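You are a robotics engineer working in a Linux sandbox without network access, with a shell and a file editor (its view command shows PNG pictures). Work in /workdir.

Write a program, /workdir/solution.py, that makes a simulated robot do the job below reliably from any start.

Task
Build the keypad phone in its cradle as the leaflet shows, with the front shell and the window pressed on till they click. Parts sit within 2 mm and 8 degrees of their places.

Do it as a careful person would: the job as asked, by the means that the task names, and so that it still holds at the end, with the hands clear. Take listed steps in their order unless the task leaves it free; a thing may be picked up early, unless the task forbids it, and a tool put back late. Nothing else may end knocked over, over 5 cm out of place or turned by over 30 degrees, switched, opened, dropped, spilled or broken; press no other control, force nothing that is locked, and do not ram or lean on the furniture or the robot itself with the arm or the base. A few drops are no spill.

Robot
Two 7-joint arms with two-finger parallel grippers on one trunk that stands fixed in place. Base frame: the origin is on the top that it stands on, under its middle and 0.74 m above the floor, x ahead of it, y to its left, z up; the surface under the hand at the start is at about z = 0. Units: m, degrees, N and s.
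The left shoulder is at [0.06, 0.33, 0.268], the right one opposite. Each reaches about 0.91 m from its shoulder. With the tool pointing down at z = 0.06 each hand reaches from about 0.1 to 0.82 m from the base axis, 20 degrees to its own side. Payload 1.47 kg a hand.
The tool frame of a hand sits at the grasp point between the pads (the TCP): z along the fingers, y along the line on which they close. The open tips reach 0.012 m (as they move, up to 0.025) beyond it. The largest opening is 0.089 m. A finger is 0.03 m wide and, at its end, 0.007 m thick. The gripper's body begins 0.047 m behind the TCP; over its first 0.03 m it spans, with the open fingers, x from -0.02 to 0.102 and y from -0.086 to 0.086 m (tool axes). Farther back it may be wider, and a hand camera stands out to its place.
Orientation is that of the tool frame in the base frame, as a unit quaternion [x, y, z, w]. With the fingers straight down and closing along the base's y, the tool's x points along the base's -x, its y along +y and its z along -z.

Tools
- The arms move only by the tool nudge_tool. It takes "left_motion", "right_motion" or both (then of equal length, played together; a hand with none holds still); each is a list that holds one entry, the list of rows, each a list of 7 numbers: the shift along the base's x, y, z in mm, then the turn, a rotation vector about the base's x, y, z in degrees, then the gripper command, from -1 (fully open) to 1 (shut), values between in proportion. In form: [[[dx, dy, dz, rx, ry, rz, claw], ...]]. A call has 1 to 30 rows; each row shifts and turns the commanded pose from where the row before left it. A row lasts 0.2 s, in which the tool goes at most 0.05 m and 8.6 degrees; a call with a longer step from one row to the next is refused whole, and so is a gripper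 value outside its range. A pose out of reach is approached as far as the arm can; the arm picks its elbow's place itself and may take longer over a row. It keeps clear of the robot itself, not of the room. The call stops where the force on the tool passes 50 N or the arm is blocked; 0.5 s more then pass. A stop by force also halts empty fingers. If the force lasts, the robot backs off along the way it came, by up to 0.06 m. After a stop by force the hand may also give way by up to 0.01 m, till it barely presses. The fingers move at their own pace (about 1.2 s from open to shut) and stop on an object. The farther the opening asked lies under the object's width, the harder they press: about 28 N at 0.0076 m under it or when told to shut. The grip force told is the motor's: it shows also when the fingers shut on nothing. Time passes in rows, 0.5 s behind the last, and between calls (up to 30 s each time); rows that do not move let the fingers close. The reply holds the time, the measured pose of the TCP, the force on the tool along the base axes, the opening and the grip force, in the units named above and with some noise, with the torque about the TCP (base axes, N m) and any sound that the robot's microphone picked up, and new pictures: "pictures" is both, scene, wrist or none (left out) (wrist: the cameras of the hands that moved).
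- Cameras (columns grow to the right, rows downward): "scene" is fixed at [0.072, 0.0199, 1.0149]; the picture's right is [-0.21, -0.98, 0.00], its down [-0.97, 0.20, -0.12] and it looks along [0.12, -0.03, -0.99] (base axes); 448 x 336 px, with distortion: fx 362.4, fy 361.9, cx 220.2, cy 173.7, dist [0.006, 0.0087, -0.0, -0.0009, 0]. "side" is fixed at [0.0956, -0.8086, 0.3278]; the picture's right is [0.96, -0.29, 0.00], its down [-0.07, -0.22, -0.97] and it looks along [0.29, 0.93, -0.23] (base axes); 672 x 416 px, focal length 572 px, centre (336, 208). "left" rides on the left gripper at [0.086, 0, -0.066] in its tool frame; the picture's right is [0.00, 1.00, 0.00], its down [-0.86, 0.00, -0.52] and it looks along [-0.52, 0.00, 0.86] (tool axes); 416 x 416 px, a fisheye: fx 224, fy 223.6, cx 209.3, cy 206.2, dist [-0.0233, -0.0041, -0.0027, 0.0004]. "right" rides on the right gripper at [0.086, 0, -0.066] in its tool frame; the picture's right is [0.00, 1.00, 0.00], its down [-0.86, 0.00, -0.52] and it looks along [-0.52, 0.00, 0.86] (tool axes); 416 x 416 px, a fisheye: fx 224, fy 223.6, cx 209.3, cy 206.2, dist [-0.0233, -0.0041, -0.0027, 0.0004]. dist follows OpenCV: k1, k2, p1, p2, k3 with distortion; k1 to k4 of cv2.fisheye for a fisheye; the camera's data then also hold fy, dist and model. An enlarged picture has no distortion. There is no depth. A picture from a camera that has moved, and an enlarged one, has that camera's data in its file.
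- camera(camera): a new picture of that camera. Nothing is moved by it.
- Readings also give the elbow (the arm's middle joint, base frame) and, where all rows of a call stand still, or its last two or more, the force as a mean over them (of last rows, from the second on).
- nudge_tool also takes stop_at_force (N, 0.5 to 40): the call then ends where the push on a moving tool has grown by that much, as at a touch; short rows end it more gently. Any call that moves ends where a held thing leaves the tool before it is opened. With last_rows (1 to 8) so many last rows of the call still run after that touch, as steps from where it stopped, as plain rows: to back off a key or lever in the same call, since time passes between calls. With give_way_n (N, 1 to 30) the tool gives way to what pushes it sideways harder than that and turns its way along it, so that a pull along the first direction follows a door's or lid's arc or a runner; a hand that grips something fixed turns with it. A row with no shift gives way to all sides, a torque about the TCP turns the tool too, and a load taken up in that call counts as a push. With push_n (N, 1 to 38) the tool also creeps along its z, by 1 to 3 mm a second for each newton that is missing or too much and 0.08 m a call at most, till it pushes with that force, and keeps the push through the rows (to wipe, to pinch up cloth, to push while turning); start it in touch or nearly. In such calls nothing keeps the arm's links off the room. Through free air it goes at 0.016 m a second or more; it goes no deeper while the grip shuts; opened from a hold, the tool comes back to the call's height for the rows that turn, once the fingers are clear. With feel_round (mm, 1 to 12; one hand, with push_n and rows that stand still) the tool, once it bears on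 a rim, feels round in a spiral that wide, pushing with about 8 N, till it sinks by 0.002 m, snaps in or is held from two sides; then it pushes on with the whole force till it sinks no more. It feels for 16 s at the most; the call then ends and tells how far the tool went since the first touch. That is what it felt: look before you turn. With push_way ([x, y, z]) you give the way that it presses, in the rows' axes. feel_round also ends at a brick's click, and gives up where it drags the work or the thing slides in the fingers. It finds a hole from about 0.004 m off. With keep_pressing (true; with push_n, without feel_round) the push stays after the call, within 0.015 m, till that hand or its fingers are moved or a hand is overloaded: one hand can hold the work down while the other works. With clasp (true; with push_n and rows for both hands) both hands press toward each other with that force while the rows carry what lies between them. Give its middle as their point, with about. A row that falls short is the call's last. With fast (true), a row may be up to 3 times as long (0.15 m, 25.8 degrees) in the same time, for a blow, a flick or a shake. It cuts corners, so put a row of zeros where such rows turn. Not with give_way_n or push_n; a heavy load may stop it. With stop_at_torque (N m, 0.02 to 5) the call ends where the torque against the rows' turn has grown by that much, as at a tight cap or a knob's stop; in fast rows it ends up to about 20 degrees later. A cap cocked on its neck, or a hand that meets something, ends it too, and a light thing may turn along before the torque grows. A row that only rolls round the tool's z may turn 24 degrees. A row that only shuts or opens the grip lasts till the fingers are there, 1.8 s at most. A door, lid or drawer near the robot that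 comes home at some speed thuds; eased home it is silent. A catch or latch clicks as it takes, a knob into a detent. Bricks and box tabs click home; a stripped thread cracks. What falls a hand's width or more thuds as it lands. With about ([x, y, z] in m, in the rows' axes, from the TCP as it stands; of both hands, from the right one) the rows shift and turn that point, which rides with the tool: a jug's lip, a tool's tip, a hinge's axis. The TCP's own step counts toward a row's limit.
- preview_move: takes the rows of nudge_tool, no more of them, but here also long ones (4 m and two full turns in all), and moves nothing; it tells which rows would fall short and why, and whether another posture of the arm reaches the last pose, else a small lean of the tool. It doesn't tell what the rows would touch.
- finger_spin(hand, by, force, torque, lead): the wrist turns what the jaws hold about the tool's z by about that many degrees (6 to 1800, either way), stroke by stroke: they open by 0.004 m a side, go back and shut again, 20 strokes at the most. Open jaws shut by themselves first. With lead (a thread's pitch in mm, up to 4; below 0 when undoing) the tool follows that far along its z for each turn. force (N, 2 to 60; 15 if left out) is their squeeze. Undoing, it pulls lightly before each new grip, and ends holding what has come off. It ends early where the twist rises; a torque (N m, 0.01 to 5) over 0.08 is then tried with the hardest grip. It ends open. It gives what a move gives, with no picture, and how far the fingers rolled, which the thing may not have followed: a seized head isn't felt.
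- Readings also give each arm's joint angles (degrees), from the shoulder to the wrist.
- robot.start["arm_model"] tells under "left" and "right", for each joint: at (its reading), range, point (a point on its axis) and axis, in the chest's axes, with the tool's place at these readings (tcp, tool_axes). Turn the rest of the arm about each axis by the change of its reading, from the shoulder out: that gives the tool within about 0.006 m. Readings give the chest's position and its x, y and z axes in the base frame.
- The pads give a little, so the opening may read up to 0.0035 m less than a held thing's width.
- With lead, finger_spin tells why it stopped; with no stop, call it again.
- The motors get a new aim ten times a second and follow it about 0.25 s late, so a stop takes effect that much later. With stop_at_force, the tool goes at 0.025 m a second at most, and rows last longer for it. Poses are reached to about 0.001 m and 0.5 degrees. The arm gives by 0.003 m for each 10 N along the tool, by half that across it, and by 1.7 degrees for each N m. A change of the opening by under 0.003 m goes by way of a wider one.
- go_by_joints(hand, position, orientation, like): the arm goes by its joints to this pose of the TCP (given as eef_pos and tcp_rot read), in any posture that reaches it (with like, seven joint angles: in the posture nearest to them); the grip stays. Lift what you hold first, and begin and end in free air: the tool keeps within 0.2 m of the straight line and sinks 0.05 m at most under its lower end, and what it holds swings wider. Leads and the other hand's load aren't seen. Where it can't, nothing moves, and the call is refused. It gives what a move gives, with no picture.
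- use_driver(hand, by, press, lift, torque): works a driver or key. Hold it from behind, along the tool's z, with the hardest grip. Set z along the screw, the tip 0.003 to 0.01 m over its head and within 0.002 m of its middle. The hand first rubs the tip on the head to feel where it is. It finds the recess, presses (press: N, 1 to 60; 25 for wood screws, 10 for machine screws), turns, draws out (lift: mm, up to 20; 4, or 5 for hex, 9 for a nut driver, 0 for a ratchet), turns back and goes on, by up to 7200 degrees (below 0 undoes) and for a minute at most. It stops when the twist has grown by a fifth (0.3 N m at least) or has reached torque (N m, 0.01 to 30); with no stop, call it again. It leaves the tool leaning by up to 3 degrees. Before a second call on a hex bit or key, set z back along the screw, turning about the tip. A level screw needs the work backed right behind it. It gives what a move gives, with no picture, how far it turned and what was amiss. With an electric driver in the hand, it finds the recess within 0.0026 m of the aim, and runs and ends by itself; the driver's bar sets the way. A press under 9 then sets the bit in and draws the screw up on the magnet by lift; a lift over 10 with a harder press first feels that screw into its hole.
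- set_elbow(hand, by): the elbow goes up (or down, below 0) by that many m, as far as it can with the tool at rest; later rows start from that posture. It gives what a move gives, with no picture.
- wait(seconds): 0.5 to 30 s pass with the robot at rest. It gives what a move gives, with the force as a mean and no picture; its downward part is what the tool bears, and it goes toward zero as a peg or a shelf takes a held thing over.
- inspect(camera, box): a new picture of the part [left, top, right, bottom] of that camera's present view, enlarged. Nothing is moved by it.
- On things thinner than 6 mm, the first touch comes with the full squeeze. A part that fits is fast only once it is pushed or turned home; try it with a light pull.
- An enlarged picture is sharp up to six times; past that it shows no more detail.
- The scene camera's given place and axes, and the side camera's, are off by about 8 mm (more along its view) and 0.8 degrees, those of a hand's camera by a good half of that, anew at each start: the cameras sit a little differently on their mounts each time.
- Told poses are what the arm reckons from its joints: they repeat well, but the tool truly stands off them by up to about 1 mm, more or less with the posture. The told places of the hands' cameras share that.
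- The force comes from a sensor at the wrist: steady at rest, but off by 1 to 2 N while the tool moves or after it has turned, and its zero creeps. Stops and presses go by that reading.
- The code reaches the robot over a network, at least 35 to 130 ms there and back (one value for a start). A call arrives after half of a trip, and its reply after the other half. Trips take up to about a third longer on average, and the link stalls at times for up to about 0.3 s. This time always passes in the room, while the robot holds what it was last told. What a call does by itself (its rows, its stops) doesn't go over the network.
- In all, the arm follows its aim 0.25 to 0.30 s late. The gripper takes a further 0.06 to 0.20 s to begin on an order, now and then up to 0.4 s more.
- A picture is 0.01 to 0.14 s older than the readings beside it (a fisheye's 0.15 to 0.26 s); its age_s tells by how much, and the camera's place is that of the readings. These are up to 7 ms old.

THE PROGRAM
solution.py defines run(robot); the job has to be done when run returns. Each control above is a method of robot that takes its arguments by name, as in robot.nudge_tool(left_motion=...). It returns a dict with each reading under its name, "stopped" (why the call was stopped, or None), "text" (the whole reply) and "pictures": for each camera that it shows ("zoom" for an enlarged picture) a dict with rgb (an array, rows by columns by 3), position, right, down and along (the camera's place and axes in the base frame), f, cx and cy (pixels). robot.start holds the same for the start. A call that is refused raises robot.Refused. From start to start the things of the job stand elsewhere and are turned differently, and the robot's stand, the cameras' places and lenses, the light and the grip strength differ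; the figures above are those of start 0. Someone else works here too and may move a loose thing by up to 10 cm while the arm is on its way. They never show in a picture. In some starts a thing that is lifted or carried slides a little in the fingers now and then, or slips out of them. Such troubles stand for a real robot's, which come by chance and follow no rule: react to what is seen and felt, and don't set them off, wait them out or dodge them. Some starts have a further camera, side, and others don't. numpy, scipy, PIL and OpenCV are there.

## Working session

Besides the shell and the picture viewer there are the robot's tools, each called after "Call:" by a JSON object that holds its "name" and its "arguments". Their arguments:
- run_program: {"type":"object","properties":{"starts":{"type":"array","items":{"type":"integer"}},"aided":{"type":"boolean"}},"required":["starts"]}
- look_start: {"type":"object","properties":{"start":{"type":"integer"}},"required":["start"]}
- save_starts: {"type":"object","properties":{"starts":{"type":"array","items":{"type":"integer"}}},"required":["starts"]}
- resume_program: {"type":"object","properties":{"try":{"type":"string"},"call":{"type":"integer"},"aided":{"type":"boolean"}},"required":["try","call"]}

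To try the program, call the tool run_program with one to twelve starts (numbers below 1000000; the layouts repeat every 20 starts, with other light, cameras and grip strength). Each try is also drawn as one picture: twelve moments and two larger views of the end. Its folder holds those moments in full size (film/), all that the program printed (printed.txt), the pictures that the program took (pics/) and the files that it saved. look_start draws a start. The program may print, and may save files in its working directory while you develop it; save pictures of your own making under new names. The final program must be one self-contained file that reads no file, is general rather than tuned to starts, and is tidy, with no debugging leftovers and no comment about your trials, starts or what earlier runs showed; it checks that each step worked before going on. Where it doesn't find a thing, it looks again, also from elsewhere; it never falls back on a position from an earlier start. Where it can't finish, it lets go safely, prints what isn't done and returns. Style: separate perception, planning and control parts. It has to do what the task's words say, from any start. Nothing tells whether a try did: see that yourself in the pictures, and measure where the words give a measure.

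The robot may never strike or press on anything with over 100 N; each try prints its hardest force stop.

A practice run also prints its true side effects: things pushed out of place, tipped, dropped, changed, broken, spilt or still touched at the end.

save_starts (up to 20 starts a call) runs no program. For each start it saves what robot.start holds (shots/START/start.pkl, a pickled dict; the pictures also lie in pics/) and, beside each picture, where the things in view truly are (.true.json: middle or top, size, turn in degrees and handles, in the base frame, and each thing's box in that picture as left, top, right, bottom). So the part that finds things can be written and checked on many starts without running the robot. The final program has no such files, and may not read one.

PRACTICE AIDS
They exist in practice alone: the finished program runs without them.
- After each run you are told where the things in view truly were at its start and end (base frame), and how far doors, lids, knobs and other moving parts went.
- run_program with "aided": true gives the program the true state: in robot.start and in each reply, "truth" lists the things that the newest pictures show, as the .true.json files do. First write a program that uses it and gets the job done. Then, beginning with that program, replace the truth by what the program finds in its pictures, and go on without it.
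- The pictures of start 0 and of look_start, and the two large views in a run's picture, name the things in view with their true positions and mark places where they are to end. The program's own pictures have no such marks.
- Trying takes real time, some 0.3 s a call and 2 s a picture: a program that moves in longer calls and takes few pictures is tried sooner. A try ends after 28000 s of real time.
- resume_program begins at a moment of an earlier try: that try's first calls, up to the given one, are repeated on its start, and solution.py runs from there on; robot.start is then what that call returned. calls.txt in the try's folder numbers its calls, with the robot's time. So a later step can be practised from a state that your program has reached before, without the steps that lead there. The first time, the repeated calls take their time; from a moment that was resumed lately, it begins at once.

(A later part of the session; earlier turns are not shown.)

Call:
{"name": "run_program", "arguments": {"starts": [122,123,124,125,126,127,128,129,130,131,132,133]}}

```text
start 122: the program ran to its end; ended at 831 s after 622 calls; force stops 0; side effects: none; picture: runs/030_start122/film.png
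truly, at the start (base frame, m): antenna block middle [0.212, 0.087, 0.003], turned 8.0 degrees; loudspeaker middle [0.415, 0.213, 0.003], turned 120.0 degrees; camera module middle [0.311, 0.231, 0.003], turned -140.0 degrees; vibration motor middle [0.348, 0.01, 0.003], turned -134.0 degrees; grey battery middle [0.219, 0.152, 0.003], turned 95.0 degrees; main board middle [0.292, 0.37, 0.013], turned -78.0 degrees; key mat middle [0.258, -0.193, 0.015], turned -65.0 degrees; small display middle [0.222, -0.116, 0.014], turned -65.0 degrees; earpiece middle [0.233, 0.04, 0.002], turned 60.0 degrees; front shell middle [0.355, -0.105, 0.011], turned -65.0 degrees; display window middle [0.282, -0.094, 0.013], turned -65.0 degrees; parts board middle [0.297, -0.131, 0.006], turned -65.0 degrees; leaflet middle [0.559, 0.106, 0.133], turned -85.0 degrees; connector bracket middle [0.365, -0.349, 0.007], turned -90.0 degrees; back shell middle [0.293, 0.12, 0.018], turned -90.0 degrees; parts board middle [0.245, 0.36, 0.006], turned -78.0 degrees
truly, at the end (base frame, m): antenna block middle [0.293, 0.169, 0.016], turned -90.0 degrees; loudspeaker middle [0.293, 0.096, 0.016], turned -90.0 degrees; vibration motor middle [0.286, 0.075, 0.016], turned -89.0 degrees; grey battery middle [0.293, 0.135, 0.016], turned -90.0 degrees; main board middle [0.293, 0.12, 0.021], turned -90.0 degrees; key mat middle [0.293, 0.145, 0.024], turned -90.0 degrees; small display middle [0.293, 0.098, 0.023], turned -90.0 degrees; earpiece middle [0.293, 0.071, 0.023], turned -90.0 degrees; front shell middle [0.293, 0.12, 0.022], turned -90.0 degrees; display window middle [0.293, 0.098, 0.028], turned 90.0 degrees
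Trying again: the fingers did not meet the loudspeaker.
The phone is built.

start 123: the program ran to its end; ended at 883 s after 645 calls; force stops 0; side effects: none; picture: runs/030_start123/film.png
truly, at the start (base frame, m): antenna block middle [0.239, 0.449, 0.003], turned 32.0 degrees; loudspeaker middle [0.144, 0.179, 0.003], turned 101.0 degrees; camera module middle [0.371, 0.441, 0.003], turned -105.0 degrees; vibration motor middle [0.174, 0.11, 0.003], turned -96.0 degrees; grey battery middle [0.187, 0.48, 0.003], turned -82.0 degrees; main board middle [0.292, 0.305, 0.013], turned -93.0 degrees; key mat middle [0.228, -0.124, 0.015], turned -98.0 degrees; small display middle [0.239, -0.039, 0.014], turned -98.0 degrees; earpiece middle [0.376, 0.069, 0.002], turned 161.0 degrees; front shell middle [0.357, -0.101, 0.011], turned -98.0 degrees; display window middle [0.302, -0.053, 0.013], turned -98.0 degrees; leaflet middle [0.531, 0.198, 0.133], turned -87.0 degrees; parts board middle [0.295, -0.093, 0.006], turned -98.0 degrees; back shell middle [0.243, 0.12, 0.018], turned -90.0 degrees; parts board middle [0.244, 0.308, 0.006], turned -93.0 degrees
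truly, at the end (base frame, m): antenna block middle [0.243, 0.169, 0.016], turned 90.0 degrees; loudspeaker middle [0.243, 0.096, 0.016], turned 90.0 degrees; vibration motor middle [0.236, 0.076, 0.016], turned 89.0 degrees; grey battery middle [0.243, 0.135, 0.016], turned -90.0 degrees; main board middle [0.243, 0.119, 0.021], turned -90.0 degrees; key mat middle [0.243, 0.144, 0.024], turned -90.0 degrees; small display middle [0.244, 0.098, 0.023], turned -90.0 degrees; front shell middle [0.243, 0.12, 0.022], turned -90.0 degrees; display window middle [0.243, 0.098, 0.028], turned 91.0 degrees
The phone is built.

start 124: the program ran to its end; ended at 872 s after 655 calls; force stops 0; side effects: none; picture: runs/030_start124/film.png
truly, at the start (base frame, m): antenna block middle [0.061, 0.129, 0.003], turned 145.0 degrees; loudspeaker middle [0.2, 0.303, 0.003], turned -45.0 degrees; camera module middle [0.213, 0.193, 0.003], turned 42.0 degrees; vibration motor middle [0.249, 0.349, 0.003], turned -50.0 degrees; grey battery middle [0.331, 0.245, 0.008], turned 98.0 degrees; main board middle [0.432, 0.241, 0.013], turned -91.0 degrees; key mat middle [0.294, -0.24, 0.015], turned -100.0 degrees; small display middle [0.309, -0.156, 0.014], turned -100.0 degrees; earpiece middle [0.432, -0.031, 0.002], turned 155.0 degrees; front shell middle [0.424, -0.223, 0.011], turned -100.0 degrees; display window middle [0.371, -0.172, 0.013], turned -100.0 degrees; parts board middle [0.384, 0.242, 0.006], turned -91.0 degrees; leaflet middle [0.593, 0.01, 0.133], turned -91.0 degrees; parts board middle [0.362, -0.211, 0.006], turned -100.0 degrees; back shell middle [0.293, 0.02, 0.018], turned -90.0 degrees
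truly, at the end (base frame, m): antenna block middle [0.293, 0.069, 0.016], turned -90.0 degrees; loudspeaker middle [0.293, -0.004, 0.016], turned -90.0 degrees; camera module middle [0.301, -0.024, 0.016], turned -178.0 degrees; vibration motor middle [0.286, -0.023, 0.016], turned -90.0 degrees; grey battery middle [0.294, 0.035, 0.016], turned -90.0 degrees; main board middle [0.294, 0.02, 0.021], turned -90.0 degrees; key mat middle [0.294, 0.045, 0.024], turned -90.0 degrees; small display middle [0.294, -0.002, 0.023], turned -90.0 degrees; earpiece middle [0.294, -0.029, 0.023], turned -90.0 degrees; front shell middle [0.293, 0.02, 0.022], turned -90.0 degrees; display window middle [0.293, -0.002, 0.028], turned 91.0 degrees
Trying again: the fingers did not meet the antenna block.
The phone is built.

start 125: the program ran to its end; ended at 1234 s after 902 calls; force stops 1, the hardest at 50 N; side effects: none; picture: runs/030_start125/film.png
truly, at the start (base frame, m): antenna block middle [0.252, 0.237, 0.008], turned 3.0 degrees; loudspeaker middle [0.298, 0.182, 0.007], turned -154.0 degrees; camera module middle [0.195, 0.271, 0.008], turned -169.0 degrees; vibration motor middle [0.143, 0.05, 0.003], turned 168.0 degrees; grey battery middle [0.379, -0.018, 0.003], turned -160.0 degrees; main board middle [0.316, 0.287, 0.013], turned -64.0 degrees; key mat middle [0.304, -0.297, 0.015], turned -58.0 degrees; small display middle [0.259, -0.225, 0.014], turned -58.0 degrees; earpiece middle [0.153, 0.021, 0.002], turned -67.0 degrees; front shell middle [0.389, -0.197, 0.011], turned -58.0 degrees; display window middle [0.316, -0.195, 0.013], turned -58.0 degrees; parts board middle [0.335, -0.23, 0.006], turned -58.0 degrees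; leaflet middle [0.611, -0.035, 0.133], turned -83.0 degrees; back shell middle [0.293, 0.02, 0.018], turned -90.0 degrees; parts board middle [0.272, 0.266, 0.006], turned -64.0 degrees; connector bracket middle [0.365, -0.449, 0.007], turned -90.0 degrees
truly, at the end (base frame, m): loudspeaker middle [0.293, -0.004, 0.016], turned 90.0 degrees; vibration motor middle [0.286, -0.024, 0.016], turned -90.0 degrees; grey battery middle [0.293, 0.035, 0.016], turned -90.0 degrees; main board middle [0.293, 0.019, 0.021], turned -90.0 degrees; key mat middle [0.293, 0.045, 0.024], turned -90.0 degrees; small display middle [0.293, -0.002, 0.023], turned -90.0 degrees; earpiece middle [0.293, -0.029, 0.023], turned 91.0 degrees; front shell middle [0.293, 0.02, 0.022], turned -91.0 degrees; display window middle [0.293, -0.002, 0.028], turned 89.0 degrees
Trying again: the camera module slipped out of the fingers.
Trying again: the loudspeaker slipped out of the fingers.
Trying again: the battery slipped out of the fingers.
Trying again: the earpiece does not sit in its seat.
Trying again: the display slipped out of the fingers.
The phone is built.

start 126: the program ran to its end; ended at 973 s after 661 calls; force stops 0; side effects: none; picture: runs/030_start126/film.png
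truly, at the start (base frame, m): antenna block middle [0.344, 0.078, 0.003], turned 51.0 degrees; loudspeaker middle [0.269, 0.337, 0.008], turned -36.0 degrees; camera module middle [0.297, 0.199, 0.008], turned 165.0 degrees; vibration motor middle [0.372, 0.019, 0.003], turned 51.0 degrees; grey battery middle [0.178, -0.004, 0.003], turned 87.0 degrees; main board middle [0.321, 0.266, 0.013], turned -73.0 degrees; key mat middle [0.149, -0.205, 0.015], turned -103.0 degrees; small display middle [0.168, -0.122, 0.014], turned -103.0 degrees; earpiece middle [0.21, -0.085, 0.005], turned 3.0 degrees; front shell middle [0.28, -0.193, 0.011], turned -103.0 degrees; display window middle [0.229, -0.141, 0.013], turned -103.0 degrees; leaflet middle [0.571, -0.02, 0.133], turned -96.0 degrees; back shell middle [0.293, 0.02, 0.018], turned -90.0 degrees; parts board middle [0.275, 0.252, 0.006], turned -73.0 degrees; parts board middle [0.218, -0.18, 0.006], turned -103.0 degrees; connector bracket middle [0.365, -0.449, 0.007], turned -90.0 degrees
truly, at the end (base frame, m): antenna block middle [0.293, 0.069, 0.016], turned -91.0 degrees; loudspeaker middle [0.294, -0.005, 0.016], turned 90.0 degrees; camera module middle [0.301, -0.025, 0.016], turned -178.0 degrees; vibration motor middle [0.286, -0.024, 0.016], turned -90.0 degrees; grey battery middle [0.294, 0.035, 0.016], turned -90.0 degrees; main board middle [0.294, 0.02, 0.021], turned -90.0 degrees; key mat middle [0.293, 0.045, 0.024], turned -90.0 degrees; small display middle [0.294, -0.002, 0.023], turned -90.0 degrees; earpiece middle [0.294, -0.028, 0.023], turned 89.0 degrees; front shell middle [0.293, 0.02, 0.022], turned -90.0 degrees; display window middle [0.293, -0.002, 0.028], turned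 91.0 degrees
Trying again: something is in the fingers' way beside the earpiece.
The phone is built.

start 127: the program ran to its end; ended at 945 s after 681 calls; force stops 0; side effects: none; picture: runs/030_start127/film.png
truly, at the start (base frame, m): antenna block middle [0.108, 0.02, 0.003], turned 41.0 degrees; loudspeaker middle [0.337, 0.207, 0.008], turned 124.0 degrees; camera module middle [0.333, 0.309, 0.003], turned 33.0 degrees; grey battery middle [0.377, -0.082, 0.003], turned 136.0 degrees; main board middle [0.348, 0.14, 0.013], turned -91.0 degrees; key mat middle [0.25, -0.391, 0.015], turned -65.0 degrees; small display middle [0.214, -0.314, 0.014], turned -65.0 degrees; earpiece middle [0.174, -0.059, 0.002], turned -46.0 degrees; front shell middle [0.346, -0.303, 0.011], turned -65.0 degrees; display window middle [0.274, -0.292, 0.013], turned -65.0 degrees; leaflet middle [0.559, -0.121, 0.133], turned -89.0 degrees; connector bracket middle [0.315, -0.549, 0.007], turned -90.0 degrees; parts board middle [0.289, -0.329, 0.006], turned -65.0 degrees; parts board middle [0.3, 0.141, 0.006], turned -91.0 degrees; back shell middle [0.243, -0.08, 0.018], turned -90.0 degrees; new battery middle [0.315, -0.617, 0.014], turned -90.0 degrees
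truly, at the end (base frame, m): antenna block middle [0.243, -0.031, 0.016], turned -90.0 degrees; loudspeaker middle [0.244, -0.104, 0.016], turned 90.0 degrees; camera module middle [0.251, -0.124, 0.016], turned 180.0 degrees; grey battery middle [0.244, -0.065, 0.016], turned -90.0 degrees; main board middle [0.243, -0.081, 0.021], turned -90.0 degrees; key mat middle [0.243, -0.056, 0.024], turned -90.0 degrees; small display middle [0.243, -0.102, 0.023], turned -90.0 degrees; earpiece middle [0.244, -0.129, 0.023], turned 90.0 degrees; front shell middle [0.243, -0.08, 0.022], turned -90.0 degrees; display window middle [0.243, -0.102, 0.028], turned 90.0 degrees
Trying again: the camera module slipped out of the fingers.
The phone is built.

start 128: the program ran to its end; ended at 871 s after 617 calls; force stops 0; side effects: none; picture: runs/030_start128/film.png
truly, at the start (base frame, m): antenna block middle [0.194, 0.1, 0.003], turned -20.0 degrees; loudspeaker middle [0.248, 0.157, 0.003], turned -1.0 degrees; camera module middle [0.422, 0.085, 0.003], turned -170.0 degrees; vibration motor middle [0.447, -0.064, 0.003], turned 135.0 degrees; grey battery middle [0.249, 0.227, 0.006], turned -83.0 degrees; main board middle [0.359, 0.36, 0.013], turned -75.0 degrees; key mat middle [0.247, -0.133, 0.015], turned -82.0 degrees; small display middle [0.236, -0.049, 0.014], turned -82.0 degrees; earpiece middle [0.445, 0.201, 0.002], turned 117.0 degrees; front shell middle [0.366, -0.077, 0.011], turned -82.0 degrees; display window middle [0.3, -0.045, 0.013], turned -82.0 degrees; parts board middle [0.313, 0.348, 0.006], turned -75.0 degrees; leaflet middle [0.605, 0.073, 0.133], turned -93.0 degrees; parts board middle [0.303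, -0.085, 0.006], turned -82.0 degrees; back shell middle [0.293, 0.12, 0.018], turned -90.0 degrees
truly, at the end (base frame, m): antenna block middle [0.293, 0.17, 0.016], turned 90.0 degrees; loudspeaker middle [0.293, 0.096, 0.016], turned -89.0 degrees; camera module middle [0.301, 0.076, 0.016], turned -1.0 degrees; vibration motor middle [0.286, 0.076, 0.016], turned -90.0 degrees; grey battery middle [0.293, 0.135, 0.016], turned -90.0 degrees; main board middle [0.293, 0.12, 0.021], turned -90.0 degrees; key mat middle [0.293, 0.144, 0.024], turned -90.0 degrees; small display middle [0.293, 0.098, 0.023], turned -90.0 degrees; earpiece middle [0.292, 0.072, 0.023], turned -90.0 degrees; front shell middle [0.293, 0.12, 0.022], turned -90.0 degrees; display window middle [0.293, 0.098, 0.028], turned 89.0 degrees
The phone is built.

start 129: the program ran to its end; ended at 915 s after 639 calls; force stops 0; side effects: none; picture: runs/030_start129/film.png
truly, at the start (base frame, m): antenna block middle [0.249, 0.241, 0.008], turned -64.0 degrees; loudspeaker middle [0.159, 0.253, 0.003], turned -51.0 degrees; camera module middle [0.326, 0.257, 0.008], turned 23.0 degrees; vibration motor middle [0.315, -0.074, 0.003], turned -94.0 degrees; grey battery middle [0.337, 0.035, 0.003], turned -142.0 degrees; main board middle [0.321, 0.175, 0.013], turned -90.0 degrees; key mat middle [0.174, -0.248, 0.015], turned -92.0 degrees; small display middle [0.177, -0.163, 0.014], turned -92.0 degrees; earpiece middle [0.346, -0.038, 0.002], turned -24.0 degrees; front shell middle [0.3, -0.213, 0.011], turned -92.0 degrees; display window middle [0.241, -0.171, 0.013], turned -92.0 degrees; leaflet middle [0.513, -0.084, 0.133], turned -89.0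 degrees; parts board middle [0.273, 0.175, 0.006], turned -90.0 degrees; parts board middle [0.238, -0.21, 0.006], turned -92.0 degrees; back shell middle [0.243, -0.03, 0.018], turned -90.0 degrees; connector bracket middle [0.315, -0.499, 0.007], turned -90.0 degrees
truly, at the end (base frame, m): antenna block middle [0.243, 0.019, 0.016], turned 90.0 degrees; loudspeaker middle [0.243, -0.054, 0.016], turned -91.0 degrees; camera module middle [0.251, -0.074, 0.016], turned -180.0 degrees; vibration motor middle [0.236, -0.074, 0.016], turned 90.0 degrees; grey battery middle [0.243, -0.015, 0.016], turned -90.0 degrees; main board middle [0.244, -0.031, 0.021], turned -90.0 degrees; key mat middle [0.244, -0.005, 0.024], turned -91.0 degrees; small display middle [0.244, -0.052, 0.023], turned -91.0 degrees; earpiece middle [0.243, -0.079, 0.023], turned 89.0 degrees; front shell middle [0.243, -0.03, 0.022], turned -90.0 degrees; display window middle [0.243, -0.052, 0.028], turned 91.0 degrees
Trying again: the fingers did not meet the earpiece.
The phone is built.

start 130: the program ran to its end; ended at 1553 s after 1094 calls; force stops 0; side effects: none; picture: runs/030_start130/film.png
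truly, at the start (base frame, m): antenna block middle [0.461, 0.199, 0.003], turned 1.0 degrees; loudspeaker middle [0.112, 0.098, 0.003], turned -54.0 degrees; camera module middle [0.41, -0.036, 0.003], turned 19.0 degrees; grey battery middle [0.149, 0.223, 0.003], turned 131.0 degrees; main board middle [0.381, 0.212, 0.013], turned -82.0 degrees; key mat middle [0.13, -0.188, 0.015], turned -105.0 degrees; small display middle [0.151, -0.106, 0.014], turned -105.0 degrees; earpiece middle [0.297, -0.342, 0.002], turned 126.0 degrees; front shell middle [0.261, -0.181, 0.011], turned -105.0 degrees; display window middle [0.212, -0.127, 0.013], turned -105.0 degrees; leaflet middle [0.6, 0.114, 0.133], turned -93.0 degrees; back shell middle [0.293, 0.02, 0.018], turned -90.0 degrees; parts board middle [0.334, 0.206, 0.006], turned -82.0 degrees; connector bracket middle [0.365, -0.449, 0.007], turned -90.0 degrees; parts board middle [0.2, -0.165, 0.006], turned -105.0 degrees; new battery middle [0.365, -0.517, 0.014], turned -90.0 degrees
truly, at the end (base frame, m): antenna block middle [0.293, 0.069, 0.016], turned -90.0 degrees; loudspeaker middle [0.293, -0.004, 0.016], turned 89.0 degrees; camera module middle [0.301, -0.025, 0.016], turned 180.0 degrees; grey battery middle [0.293, 0.035, 0.016], turned -91.0 degrees; main board middle [0.293, 0.019, 0.021], turned -90.0 degrees; key mat middle [0.294, 0.045, 0.024], turned -91.0 degrees; small display middle [0.294, -0.002, 0.023], turned -90.0 degrees; earpiece middle [0.293, -0.029, 0.023], turned -90.0 degrees; front shell middle [0.293, 0.02, 0.022], turned -90.0 degrees; display window middle [0.293, -0.002, 0.028], turned 91.0 degrees
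Trying again: the fingers did not meet the battery.
Trying again: the fingers did not meet the battery.
Trying again: the fingers did not meet the main board.
Trying again: the fingers did not meet the main board.
Trying again: the fingers did not meet the main board.
Trying again: the fingers did not meet the main board.
Trying again: the fingers did not meet the main board.
Trying again: the fingers did not meet the main board.
Trying again: the fingers did not meet the main board.
Trying again: the fingers did not meet the main board.
Trying again: the fingers did not meet the main board.
Trying again: the fingers did not meet the main board.
Trying again: the fingers did not meet the main board.
Trying again: the fingers did not meet the main board.
Trying again: the fingers did not meet the main board.
Trying again: the fingers did not meet the main board.
Trying again: the fingers did not meet the main board.
Trying again: the fingers did not meet the earpiece.
The phone is built.

start 131: the program ran to its end; ended at 892 s after 631 calls; force stops 0; side effects: none; picture: runs/030_start131/film.png
truly, at the start (base frame, m): antenna block middle [0.099, 0.022, 0.003], turned -28.0 degrees; loudspeaker middle [0.12, 0.082, 0.003], turned 147.0 degrees; camera module middle [0.188, -0.121, 0.003], turned -64.0 degrees; vibration motor middle [0.294, 0.101, 0.008], turned -151.0 degrees; grey battery middle [0.353, -0.068, 0.003], turned 171.0 degrees; main board middle [0.325, 0.171, 0.013], turned -67.0 degrees; key mat middle [0.224, -0.352, 0.015], turned -89.0 degrees; small display middle [0.222, -0.267, 0.014], turned -89.0 degrees; earpiece middle [0.102, -0.197, 0.002], turned 117.0 degrees; front shell middle [0.355, -0.286,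 0.011], turned 95.0 degrees; display window middle [0.286, -0.27, 0.013], turned -89.0 degrees; leaflet middle [0.526, -0.104, 0.133], turned -93.0 degrees; connector bracket middle [0.315, -0.549, 0.007], turned -90.0 degrees; back shell middle [0.243, -0.08, 0.018], turned -90.0 degrees; new battery middle [0.315, -0.616, 0.014], turned -90.0 degrees; parts board middle [0.28, 0.153, 0.006], turned -67.0 degrees
truly, at the end (base frame, m): antenna block middle [0.242, -0.031, 0.016], turned -90.0 degrees; loudspeaker middle [0.243, -0.104, 0.016], turned -90.0 degrees; camera module middle [0.251, -0.124, 0.016], turned -89.0 degrees; vibration motor middle [0.236, -0.124, 0.016], turned 90.0 degrees; grey battery middle [0.243, -0.064, 0.016], turned -90.0 degrees; main board middle [0.243, -0.08, 0.021], turned -89.0 degrees; key mat middle [0.243, -0.055, 0.024], turned -89.0 degrees; small display middle [0.243, -0.101, 0.023], turned -89.0 degrees; earpiece middle [0.244, -0.129, 0.023], turned -88.0 degrees; front shell middle [0.243, -0.08, 0.022], turned -89.0 degrees; display window middle [0.243, -0.102, 0.028], turned 91.0 degrees
The phone is built.

start 132: the program ran to its end; ended at 886 s after 644 calls; force stops 0; side effects: none; picture: runs/030_start132/film.png
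truly, at the start (base frame, m): antenna block middle [0.239, -0.016, 0.003], turned -169.0 degrees; loudspeaker middle [0.525, 0.15, 0.003], turned 36.0 degrees; camera module middle [0.233, -0.063, 0.003], turned -150.0 degrees; vibration motor middle [0.34, -0.004, 0.003], turned 19.0 degrees; grey battery middle [0.295, 0.267, 0.006], turned 63.0 degrees; main board middle [0.327, 0.133, 0.013], turned -117.0 degrees; key mat middle [0.246, -0.334, 0.015], turned -85.0 degrees; small display middle [0.239, -0.249, 0.014], turned -85.0 degrees; earpiece middle [0.332, -0.168, 0.002], turned 101.0 degrees; front shell middle [0.367, -0.284, 0.011], turned -85.0 degrees; display window middle [0.303, -0.249, 0.013], turned -85.0 degrees; leaflet middle [0.561, -0.161, 0.133], turned -83.0 degrees; back shell middle [0.293, -0.08, 0.018], turned -90.0 degrees; parts board middle [0.284, 0.155, 0.006], turned -117.0 degrees; connector bracket middle [0.365, -0.549, 0.007], turned -90.0 degrees; new battery middle [0.365, -0.617, 0.014], turned -90.0 degrees
truly, at the end (base frame, m): antenna block middle [0.293, -0.031, 0.016], turned 89.0 degrees; loudspeaker middle [0.293, -0.105, 0.016], turned 89.0 degrees; camera module middle [0.3, -0.124, 0.016], turned -90.0 degrees; vibration motor middle [0.285, -0.125, 0.016], turned 90.0 degrees; grey battery middle [0.293, -0.065, 0.016], turned -90.0 degrees; main board middle [0.293, -0.081, 0.021], turned -90.0 degrees; key mat middle [0.293, -0.056, 0.024], turned -90.0 degrees; small display middle [0.293, -0.102, 0.023], turned -90.0 degrees; earpiece middle [0.293, -0.129, 0.023], turned -91.0 degrees; front shell middle [0.293, -0.08, 0.022], turned -91.0 degrees; display window middle [0.293, -0.102, 0.028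], turned 89.0 degrees
The phone is built.

start 133: the program ran to its end; ended at 926 s after 622 calls; force stops 0; side effects: none; picture: runs/030_start133/film.png
truly, at the start (base frame, m): antenna block middle [0.19, 0.337, 0.003], turned -53.0 degrees; loudspeaker middle [0.148, -0.034, 0.003], turned 173.0 degrees; camera module middle [0.156, 0.253, 0.003], turned 77.0 degrees; vibration motor middle [0.377, -0.025, 0.003], turned -18.0 degrees; grey battery middle [0.43, 0.306, 0.008], turned 42.0 degrees; main board middle [0.406, 0.225, 0.013], turned -95.0 degrees; key mat middle [0.247, -0.222, 0.015], turned -107.0 degrees; small display middle [0.271, -0.14, 0.014], turned -107.0 degrees; earpiece middle [0.094, -0.139, 0.002], turned 166.0 degrees; front shell middle [0.378, -0.219, 0.011], turned -107.0 degrees; display window middle [0.331, -0.163, 0.013], turned -107.0 degrees; parts board middle [0.359, 0.229, 0.006], turned -95.0 degrees; parts board middle [0.318, -0.201, 0.006], turned -107.0 degrees; back shell middle [0.293, 0.02, 0.018], turned -90.0 degrees; leaflet middle [0.609, 0.084, 0.133], turned -97.0 degrees
truly, at the end (base frame, m): antenna block middle [0.293, 0.069, 0.016], turned 90.0 degrees; loudspeaker middle [0.293, -0.004, 0.016], turned 89.0 degrees; camera module middle [0.301, -0.024, 0.016], turned 89.0 degrees; vibration motor middle [0.286, -0.024, 0.016], turned -91.0 degrees; grey battery middle [0.293, 0.035, 0.016], turned -90.0 degrees; main board middle [0.293, 0.02, 0.021], turned -90.0 degrees; key mat middle [0.293, 0.045, 0.024], turned -90.0 degrees; small display middle [0.293, -0.002, 0.023], turned -90.0 degrees; front shell middle [0.293, 0.02, 0.022], turned -90.0 degrees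; display window middle [0.293, -0.002, 0.028], turned 90.0 degrees
The phone is built.
```

```bash
cd /workdir; cp solution.py dev/solution_030.py; cp -r src dev/src_030; ls runs/030_start130; sed -n 520,600p runs/030_start130/calls.txt | tr '\n' ';'; grep -l "did not meet" runs/02*/printed.txt; grep -h "touch -\?[0-9]" runs/02[89]*/trace.txt | awk '{print int($3*2+100.5)/2-50}' | sort -n | uniq -c | tr '\n' ';'
```

```text
calls.txt
film
film.png
pics
printed.txt
solution.py
520 767.4 s wait;521 767.5 s inspect;522 768.6 s go_by_joints;523 769.7 s wait;524 769.9 s inspect;525 771.9 s go_by_joints;526 773.0 s wait;527 773.1 s inspect;528 775.1 s go_by_joints;529 776.2 s wait;530 776.4 s inspect;531 779.1 s nudge_tool;532 782.1 s go_by_joints;533 783.8 s nudge_tool;534 786.0 s nudge_tool;535 787.4 s nudge_tool;536 788.8 s nudge_tool;537 791.0 s go_by_joints;538 793.7 s nudge_tool;539 794.8 s wait;540 795.0 s inspect;541 796.7 s go_by_joints;542 797.8 s wait;543 798.0 s inspect;544 803.4 s go_by_joints;545 804.5 s wait;546 804.7 s inspect;547 805.8 s go_by_joints;548 806.9 s wait;549 807.0 s inspect;550 808.1 s go_by_joints;551 809.3 s wait;552 809.4 s inspect;553 810.8 s go_by_joints;554 811.9 s wait;555 812.1 s inspect;556 813.2 s go_by_joints;557 814.3 s wait;558 814.4 s inspect;559 817.2 s nudge_tool;560 819.5 s go_by_joints;561 821.2 s nudge_tool;562 823.5 s nudge_tool;563 824.8 s nudge_tool;564 826.2 s nudge_tool;565 828.5 s go_by_joints;566 831.1 s nudge_tool;567 832.3 s wait;568 832.4 s inspect;569 834.8 s go_by_joints;570 835.9 s wait;571 836.1 s inspect;572 843.8 s go_by_joints;573 845.0 s wait;574 845.1 s inspect;575 846.2 s go_by_joints;576 847.3 s wait;577 847.4 s inspect;578 848.6 s go_by_joints;579 849.8 s wait;580 849.9 s inspect;581 851.9 s go_by_joints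;582 853.0 s wait;583 853.2 s inspect;584 855.1 s go_by_joints;585 856.2 s wait;586 856.4 s inspect;587 859.0 s nudge_tool;588 861.2 s go_by_joints;589 862.9 s nudge_tool;590 863.9 s nudge_tool;591 866.2 s nudge_tool;592 867.5 s nudge_tool;593 869.0 s nudge_tool;594 870.5 s go_by_joints;595 872.4 s nudge_tool;596 873.5 s wait;597 873.6 s inspect;598 875.2 s go_by_joints;599 876.3 s wait;600 876.5 s inspect;runs/025_start41/printed.txt
runs/025_start42/printed.txt
runs/025_start47/printed.txt
runs/025_start53/printed.txt
runs/026_start39/printed.txt
runs/026_start71/printed.txt
runs/026_start75/printed.txt
runs/026_start78/printed.txt
runs/028_start109/printed.txt
runs/029_start110/printed.txt
runs/029_start113/printed.txt
      1 -3;      1 -2.5;     10 -1.5;     20 -1;    116 -0.5;    308 0;    126 0.5;     54 1;      8 1.5;     21 3.5;      2 4;      2 4.5;
```

View /workdir/runs/030_start130/film.png

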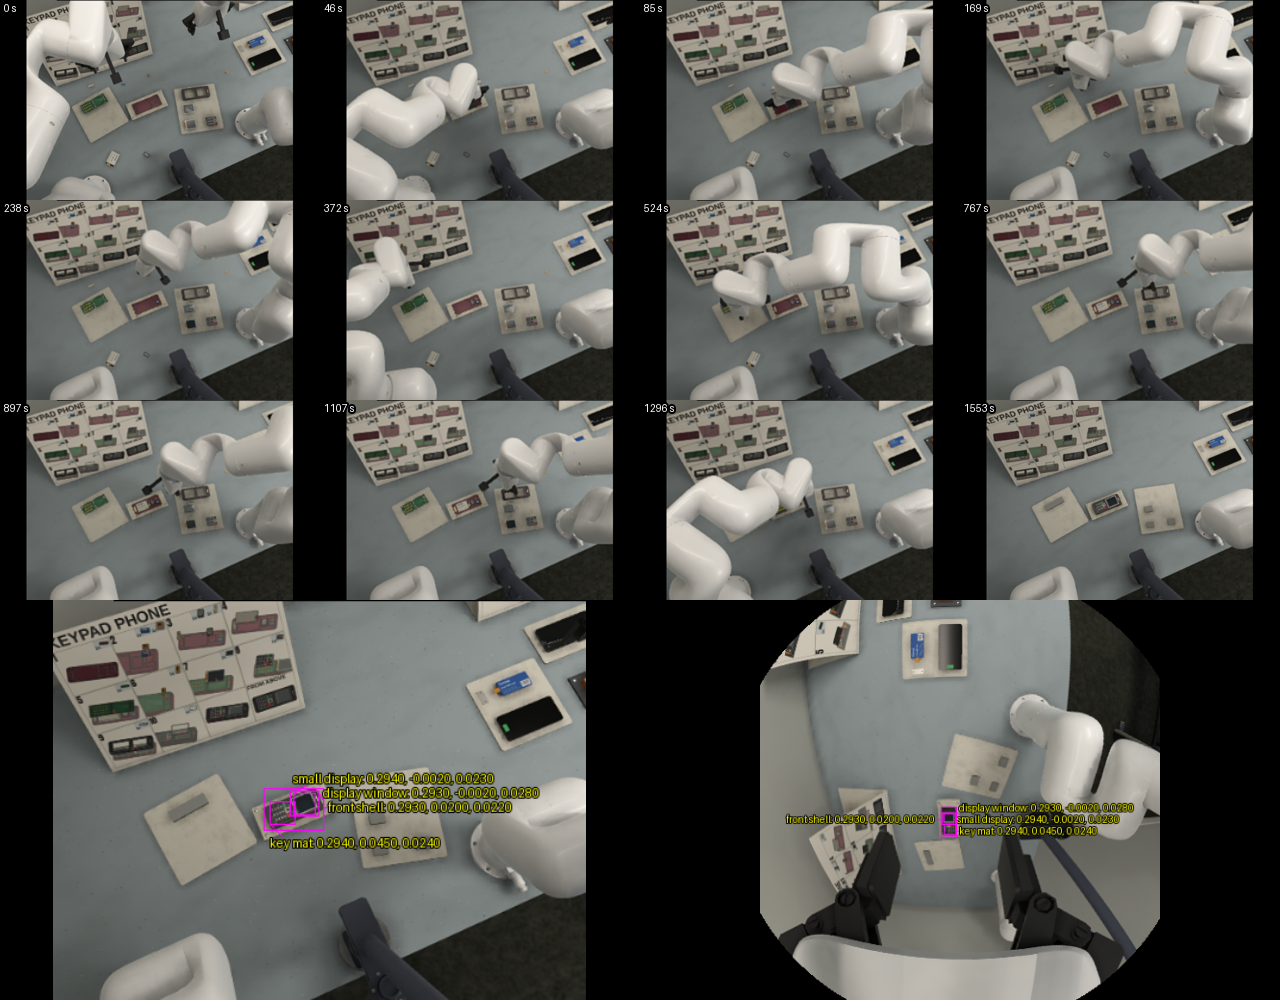

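```bash
cd /workdir && for r in 029_start110 029_start113 028_start109 026_start39 026_start71; do echo == $r; grep -B9 -A22 "! the fingers did not meet" runs/$r/trace.txt | grep -v "go_by" | head -27 | cut -c1-190; done
```

```text
== 029_start110
##    ===== vibration motor t=120 real 667
##    v46 measured vibration motor right 0.98  [415.6  74.5   0. ] y56.6 t0.0 TRUE 416,75,3 y-123 t0
##    plan right cost 3.6 w6 bite 4.2 drop 1.8 off 12 tilt 0 0 
162 r nudge [0. 0. 0.]  pos [415.5  75.1  74.4] F [0.1, -0.5, 0.0] open 0.0/0.6 g22  
168 r nudge [  0.    0.  -29.6] {'stop_at_force': 3} pos [408.8  64.6  33.4] F [-0.1, 0.3, 0.1] open 0.0/0.6 g22  
170 r nudge [ 0.   0.  -7.5] {'stop_at_force': 3} pos [408.4  64.5  26.2] F [0.2, 0.3, -0.1] open 0.0/0.6 g22  
##    ! the fingers did not meet the vibration motor
## Trying again: the fingers did not meet the vibration motor.
172 r nudge [0. 0. 0.]  pos [408.3  64.5  26.1] F [-0.3, 0.3, -0.1] open 4.0/4.0 g0  
174 r nudge [ 0.   0.  36.9]  pos [409.4  64.4  63.3] F [0.0, 0.1, -0.4] open 4.0/4.0 g0  
177 r nudge [0. 0. 0.]  pos [352.  -21.4  69.6] F [0.1, 0.0, 0.1] open 60.1/60.0 g0  
##    v47 measured vibration motor right 0.00  NONE near [416.  75.   0.] TRUE 460,14,3 y-88 t0
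##    v59 measured vibration motor right 0.96  [460.4  14.3   0. ] y91.6 t0.0 TRUE 460,14,3 y-88 t0
##    plan right cost 3.6 w6 bite 4.2 drop 1.8 off 12 tilt 0 180 
198 r nudge [0. 0. 0.]  pos [460.3  13.   74.3] F [-0.3, -0.1, -0.3] open 0.0/0.6 g20  
204 r nudge [  0.    0.  -29.6] {'stop_at_force': 3} pos [460.1  26.2  33.3] F [0.0, 0.0, 0.1] open 0.0/0.6 g20  
207 r nudge [ 0.   0.  -7.5] {'stop_at_force': 3} pos [460.4  26.3  29.4] F [0.0, -0.2, 0.7] open 0.0/0.6 g20 stopped in row 8 (right hand): the force on the tool changed by as much as  
##    touch 0.0
208 r nudge [ 0.   0.  33.6]  pos [460.5  26.   62.7] F [-0.3, 0.1, -0.4] open 0.0/0.6 g20  
210 r nudge [0. 0. 0.]  pos [460.5  26.   62.6] F [-0.1, 0.0, -0.4] open 12.0/12.4 g0  
##    v60 confirm 0.93 [0.1 0.1 0.6]
214 r nudge [ -0.    0.1 -30.7] {'stop_at_force': 3} pos [460.1  25.7  32.7] F [0.1, -0.2, -0.2] open 12.0/12.4 g0  
215 r nudge [-0.   0.5 -0.3] {'stop_at_force': 4} pos [459.6  26.6  31.8] F [0.0, 0.2, 0.3] open 12.0/12.4 g0  
== 029_start113
806 l nudge [0. 0. 0.]  pos [ 293.3 -116.7   79.5] F [0.0, 0.1, 0.1] open 59.5/60.0 g0  
##    v122 measured display left 0.84  [294.   -2.   22.3] y-90.4 t0.0 TRUE 294,-2,23 y-90 t0
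## coax display [-0.4 -0.3 -1.5  0.   0.   0.4]
816 l nudge [0. 0. 0.]  pos [293.7   2.6  79.7] F [0.1, -0.2, -0.1] open 17.2/17.0 g0  
818 l nudge [  0.   0. -12.] {'stop_at_force': 3} pos [293.9  -1.5  55.3] F [0.0, 0.2, -0.1] open 17.2/17.0 g0  
820 l nudge [ 0.   0.  -7.5] {'stop_at_force': 3} pos [294.3  -2.7  49.7] F [-0.2, 0.6, 2.3] open 17.2/17.0 g0  
##    ! the fingers did not meet the display
## Trying again: the fingers did not meet the display.
822 l nudge [0. 0. 0.]  pos [294.5  -2.6  49.6] F [-0.3, -0.1, 3.8] open 20.8/21.2 g0  
823 l nudge [ 0.   0.  13.4]  pos [293.9  -1.8  61.2] F [0.1, 0.0, 0.0] open 21.2/21.2 g0  
826 l nudge [0. 0. 0.]  pos [ 293.1 -116.6   93.9] F [0.2, 0.0, -0.1] open 60.1/60.0 g0  
##    v124 measured display left 0.89  [294.1  -1.7  22.3] y-90.6 t0.0 TRUE 294,-2,23 y-90 t0
## coax display [-0.5 -0.5 -1.5  0.   0.   0.5]
833 l nudge [0. 0. 0.]  pos [294.2  -2.2  93.8] F [0.2, 0.1, -0.4] open 17.2/17.0 g0  
835 l nudge [  0.   0. -12.] {'stop_at_force': 3} pos [294.1  -1.7  55.4] F [0.1, 0.0, -0.2] open 17.2/17.0 g0  
838 l nudge [ 0.   0.  -7.5] {'stop_at_force': 3} pos [294.2  -1.8  49.6] F [-0.2, 0.1, 0.5] open 17.2/17.0 g0 stopped in row 8 (left hand): the force on the tool changed by as much as w 
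##    touch -1.6
842 l nudge [-1.8 -2.1  0. ] {'push_n': 4} pos [292.   -3.1  49.8] F [-0.2, 2.3, 4.5] open 17.5/17.0 g0  
844 l nudge [ 0.   0.  13.2]  pos [292.4  -2.7  61.6] F [0.1, -0.1, -0.1] open 17.2/17.0 g0  
845 l nudge [0. 0. 0.]  pos [292.3  -3.1  61.6] F [-0.1, 0.1, 0.1] open 59.5/60.0 g0  
##    v125 confirm 0.90 [-0.5 -0.4 -0.1]
849 l nudge [0. 0. 0.]  pos [292.3  -3.1  61.6] F [-0.1, 0.2, 0.0] open 17.2/17.0 g0  
851 l nudge [  0.   0. -12.] {'stop_at_force': 3} pos [293.2  -2.7  53.7] F [-0.2, 0.1, 0.0] open 17.2/17.0 g0  
853 l nudge [ 0.   0.  -7.5] {'stop_at_force': 3} pos [293.3  -2.2  49.8] F [-0.2, -0.1, 0.8] open 17.2/17.0 g0 stopped in row 8 (left hand): the force on the tool changed by as much as w 
##    touch 0.1
== 028_start109
##    ===== vibration motor t=113 real 595
##    v46 measured vibration motor right 0.99  [315.3 -74.3   0. ] y86.4 t0.0 TRUE 315,-74,3 y-94 t0
##    plan right cost 3.6 w6 bite 4.2 drop 1.8 off 12 tilt 0 180 
154 r nudge [0. 0. 0.]  pos [315.  -72.6  75. ] F [-0.1, 0.1, -0.3] open 0.0/0.6 g16  
157 r nudge [  0.    0.  -29.6] {'stop_at_force': 3} pos [316.  -62.3  33. ] F [0.3, 0.1, 0.3] open 0.0/0.6 g16  
159 r nudge [ 0.   0.  -7.5] {'stop_at_force': 3} pos [316.1 -61.9  26.3] F [0.2, 0.1, 0.1] open 0.0/0.6 g16  
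##    ! the fingers did not meet the vibration motor
## Trying again: the fingers did not meet the vibration motor.
161 r nudge [0. 0. 0.]  pos [316.1 -61.9  26.3] F [0.6, -0.1, 0.1] open 3.9/4.0 g0  
162 r nudge [ 0.   0.  36.7]  pos [315.6 -62.   62.8] F [-0.5, 0.3, -0.4] open 3.9/4.0 g0  
167 r nudge [0. 0. 0.]  pos [322.2  40.6  69.9] F [-0.1, 0.2, 0.1] open 60.1/60.0 g0  
##    v47 measured vibration motor right 0.00  NONE near [315. -74.   0.] TRUE 368,-82,3 y-76 t0
##    v59 measured vibration motor right 0.97  [367.7 -82.7   0. ] y103.6 t0.0 TRUE 368,-82,3 y-76 t0
##    plan right cost 3.6 w6 bite 4.2 drop 1.8 off -12 tilt 0 0 
187 r nudge [0. 0. 0.]  pos [367.3 -82.3  75.4] F [-0.5, -0.1, -0.3] open 0.0/0.6 g12  
190 r nudge [  0.    0.  -29.6] {'stop_at_force': 3} pos [370.8 -94.3  33.5] F [-0.2, -0.4, -0.1] open 0.0/0.6 g11  
192 r nudge [ 0.   0.  -7.5] {'stop_at_force': 3} pos [370.8 -94.3  29.5] F [0.3, -0.1, 0.8] open 0.0/0.6 g11 stopped in row 7 (right hand): the force on the tool changed by as much as  
##    touch 0.1
194 r nudge [ 0.   0.  33.5]  pos [370.5 -94.4  63.3] F [0.5, 0.1, -0.1] open 0.0/0.6 g11  
195 r nudge [0. 0. 0.]  pos [370.7 -94.4  63.1] F [0.4, 0.0, -0.4] open 12.0/12.4 g0  
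##    v60 confirm 0.80 [-0.3  0.5 -0.5]
200 r nudge [ -0.4   0.5 -30.6] {'stop_at_force': 3} pos [370.7 -93.5  32.4] F [0.4, 0.5, 0.4] open 12.0/12.4 g0  
200 r nudge [-0.4 -0.2 -0. ] {'stop_at_force': 4} pos [369.9 -93.2  32.8] F [0.2, 0.3, 0.2] open 12.0/12.4 g0  
== 026_start39
##    v46 measured vibration motor left 0.94  [425.8   9.3   0. ] y39.3 t0.0 TRUE 426,9,3 y-141 t0
##    plan left cost 3.6 w6 bite 4.2 drop 1.8 off 12 tilt 0 180 
164 l nudge [0. 0. 0.]  pos [425.4   7.8  75.2] F [0.1, 0.1, -0.1] open 0.0/0.6 g16  
172 l nudge [  0.    0.  -29.6] {'stop_at_force': 3} pos [434.9  16.1  34.2] F [0.2, -0.3, 0.3] open 0.0/0.6 g16  
173 l nudge [ 0.2  0.5 -0.6] {'stop_at_force': 4} pos [434.8  16.5  32.8] F [-0.1, 0.2, -0.1] open 0.0/0.6 g17  
176 l nudge [ 0.   0.  -7.5] {'stop_at_force': 3} pos [434.8  16.6  26.1] F [0.0, 0.0, -0.3] open 0.0/0.6 g17  
##    ! the fingers did not meet the vibration motor
## Trying again: the fingers did not meet the vibration motor.
177 l nudge [0. 0. 0.]  pos [434.8  16.6  26.1] F [0.0, 0.0, 0.0] open 4.0/4.0 g0  
179 l nudge [ 0.   0.  36.9]  pos [435.3  17.2  62.6] F [0.1, -0.2, -0.1] open 4.0/4.0 g0  
183 l nudge [0. 0. 0.]  pos [466.6 116.   70.3] F [-0.6, -0.8, 0.3] open 59.6/60.0 g0  
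##    v47 measured vibration motor left 0.00  NONE near [426.   9.   0.] TRUE 418,76,3 y-174 t0
##    v59 measured vibration motor left 0.95  [417.1  76.4   0. ] y5.7 t0.0 TRUE 418,76,3 y-174 t0
##    plan left cost 3.6 w6 bite 4.2 drop 1.8 off -12 tilt 0 0 
205 l nudge [0. 0. 0.]  pos [417.4  77.3  75.4] F [-0.6, -0.6, 0.1] open 0.0/0.6 g19  
210 l nudge [  0.    0.  -29.6] {'stop_at_force': 3} pos [405.   75.2  33.2] F [0.1, -0.1, 0.2] open 0.0/0.6 g18  
212 l nudge [ 0.   0.  -7.5] {'stop_at_force': 3} pos [405.5  74.9  29.4] F [-0.3, 0.2, 0.4] open 0.0/0.6 g19 stopped in row 8 (left hand): the force on the tool changed by as much as w 
##    touch 0.0
213 l nudge [ 0.   0.  33.6]  pos [405.4  75.4  63.5] F [0.1, 0.2, 0.2] open 0.0/0.6 g18  
215 l nudge [0. 0. 0.]  pos [405.4  75.4  63.2] F [0.0, 0.1, -0.1] open 12.0/12.4 g0  
##    v60 confirm 0.92 [ 0.7 -0.   0.4]
220 l nudge [  0.7  -0.1 -30.7] {'stop_at_force': 3} pos [405.6  75.2  32.5] F [0.3, 0.0, 0.0] open 12.0/12.4 g0  
221 l nudge [ 0.   0.  -6.7] {'stop_at_force': 3} pos [405.6  75.2  26.3] F [-0.2, -0.1, -0.2] open 12.0/12.4 g0  
== 026_start71
49 r nudge [0. 0. 0.]  pos [242.5 -67.9  69.7] F [-0.9, -0.8, -7.4] open 3.6/4.0 g0  
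52 r nudge [  0.    0.  -20.9] {'stop_at_force': 3} pos [242.7 -65.3  42.3] F [-0.1, 0.1, 0.1] open 3.6/4.0 g0  
##    feel True [-0.1  0.1  0.2]
##    ! the fingers did not meet the back shell where it w
## Trying again: the fingers did not meet the back shell where it was seen.
53 r nudge [0. 0. 0.]  pos [242.7 -65.4  42.2] F [-0.1, -0.2, 0.3] open 7.3/7.6 g0  
55 r nudge [ 0.   0.  20.8]  pos [242.8 -65.5  63.1] F [0.0, 0.2, -0.2] open 7.3/7.6 g0  
57 r nudge [0. 0. 0.]  pos [242.8 -65.5  62.9] F [-0.1, 0.1, 0.0] open 88.8/88.9 g0  
83 r nudge [0. 0. 0.]  pos [242.7 -68.4  69.5] F [0.0, -0.1, 0.0] open 3.6/4.0 g0  
86 r nudge [  0.    0.  -20.9] {'stop_at_force': 3} pos [243.2 -65.3  42.1] F [0.2, 0.0, 0.2] open 3.6/4.0 g0  
88 r nudge [ 0.  0. -8.] {'stop_at_force': 3} pos [243.2 -64.9  38.3] F [0.0, -0.1, 0.2] open 3.3/4.0 g0 stopped in row 7 (right hand): the force on the tool changed by as much as  
##    feel True [0.3 0.4 4.2]
90 r nudge [ 0.   0.  24.7]  pos [242.9 -65.4  62.9] F [-0.3, 0.1, 0.1] open 3.6/4.0 g0  
##    v12 calibrated right [242.9 -80.3  12.2] y-90.1 t0.0
93 l nudge [0. 0. 0.]  pos [260.3 330.2 517.8] F [3.1, -1.0, 3.3] open 88.8/88.9 g0  
```

```bash
cd /workdir && cat dev/pics.py; ls runs/030_start130/pics | sort -n | head -20 | tr '\n' ' '; sed -n 1,110p runs/030_start130/calls.txt | awk '{printf "%s %s %s;",$1,$2,substr($4,1,2)}'; ls runs/030_start130/film
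```

```text
import sys,glob,cv2,numpy as np,os
d='/workdir/runs/'+sys.argv[1].replace('_','_start')+'/pics/'
F=sorted(glob.glob(d+'*zoom.png'),key=lambda f:int(os.path.basename(f).split('_')[0]))
ids=[k for a in sys.argv[2:] for k in (range(int(a.split('-')[0]),int(a.split('-')[-1])+1))];S=330 if len(ids)<9 else 220;n=1320//S
ims=[cv2.putText(cv2.resize(cv2.imread(F[k]),(S,S),interpolation=cv2.INTER_AREA),'%d/%s'%(k,os.path.basename(F[k]).split('_')[0]),(2,14),0,.5,(0,255,255)) for k in ids]
ims+=[0*ims[0]]*(-len(ims)%n);cv2.imwrite('/workdir/v/a.png',np.vstack([np.hstack(ims[k:k+n]) for k in range(0,len(ims),n)]));print(len(F))
000_left.json 000_left.png 000_right.json 000_right.png 000_scene.json 000_scene.png 000_side.json 000_side.png 009_zoom.json 009_zoom.png 012_zoom.json 012_zoom.png 017_zoom.json 017_zoom.png 023_zoom.json 023_zoom.png 026_zoom.json 026_zoom.png 030_zoom.json 030_zoom.png 1 5.3 go;2 10.6 go;3 13.6 go;4 16.2 nu;5 17.4 wa;6 17.5 in;7 19.5 go;8 20.6 wa;9 20.8 in;10 22.6 go;11 24.6 go;12 25.7 wa;13 25.9 in;14 28.7 nu;15 34.7 go;16 35.8 wa;17 36.0 in;18 37.3 go;19 38.4 wa;20 38.6 in;21 41.3 go;22 42.4 wa;23 42.5 in;24 45.2 go;25 46.3 wa;26 46.4 in;27 47.8 go;28 48.9 wa;29 49.0 in;30 51.5 go;31 52.6 wa;32 52.8 in;33 58.5 nu;34 59.5 go;35 61.3 nu;36 63.3 nu;37 64.8 nu;38 67.4 go;39 68.7 nu;40 73.9 go;41 75.0 wa;42 75.2 in;43 76.3 go;44 77.4 wa;45 77.5 in;46 80.2 go;47 81.3 wa;48 81.4 in;49 84.1 go;50 85.2 wa;51 85.3 in;52 86.5 go;53 87.6 wa;54 87.8 in;55 90.2 go;56 91.3 wa;57 91.5 in;58 97.4 nu;59 98.3 go;60 100.2 nu;61 102.4 nu;62 103.9 nu;63 106.0 go;64 108.0 nu;65 109.2 wa;66 109.3 in;67 109.5 in;68 109.6 in;69 109.8 in;70 109.9 in;71 110.0 in;72 110.2 in;73 110.3 in;74 110.4 in;75 110.6 in;76 113.1 go;77 114.2 wa;78 114.3 in;79 114.5 in;80 114.6 in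;81 114.7 in;82 114.9 in;83 115.0 in;84 115.2 in;85 115.3 in;86 115.4 in;87 115.5 in;88 117.5 go;89 118.6 wa;90 118.7 in;91 118.9 in;92 119.0 in;93 119.3 in;94 119.4 in;95 119.6 in;96 119.7 in;97 119.9 in;98 120.0 in;99 120.2 in;100 151.4 go;101 152.5 wa;102 152.6 in;103 155.0 go;104 156.1 wa;105 156.2 in;106 159.7 nu;107 163.5 go;108 165.7 nu;109 166.8 nu;110 169.3 nu;00_0s.png
01_46s.png
02_85s.png
03_169s.png
04_238s.png
05_372s.png
06_524s.png
07_767s.png
08_897s.png
09_1107s.png
10_1296s.png
11_1553s.png
```

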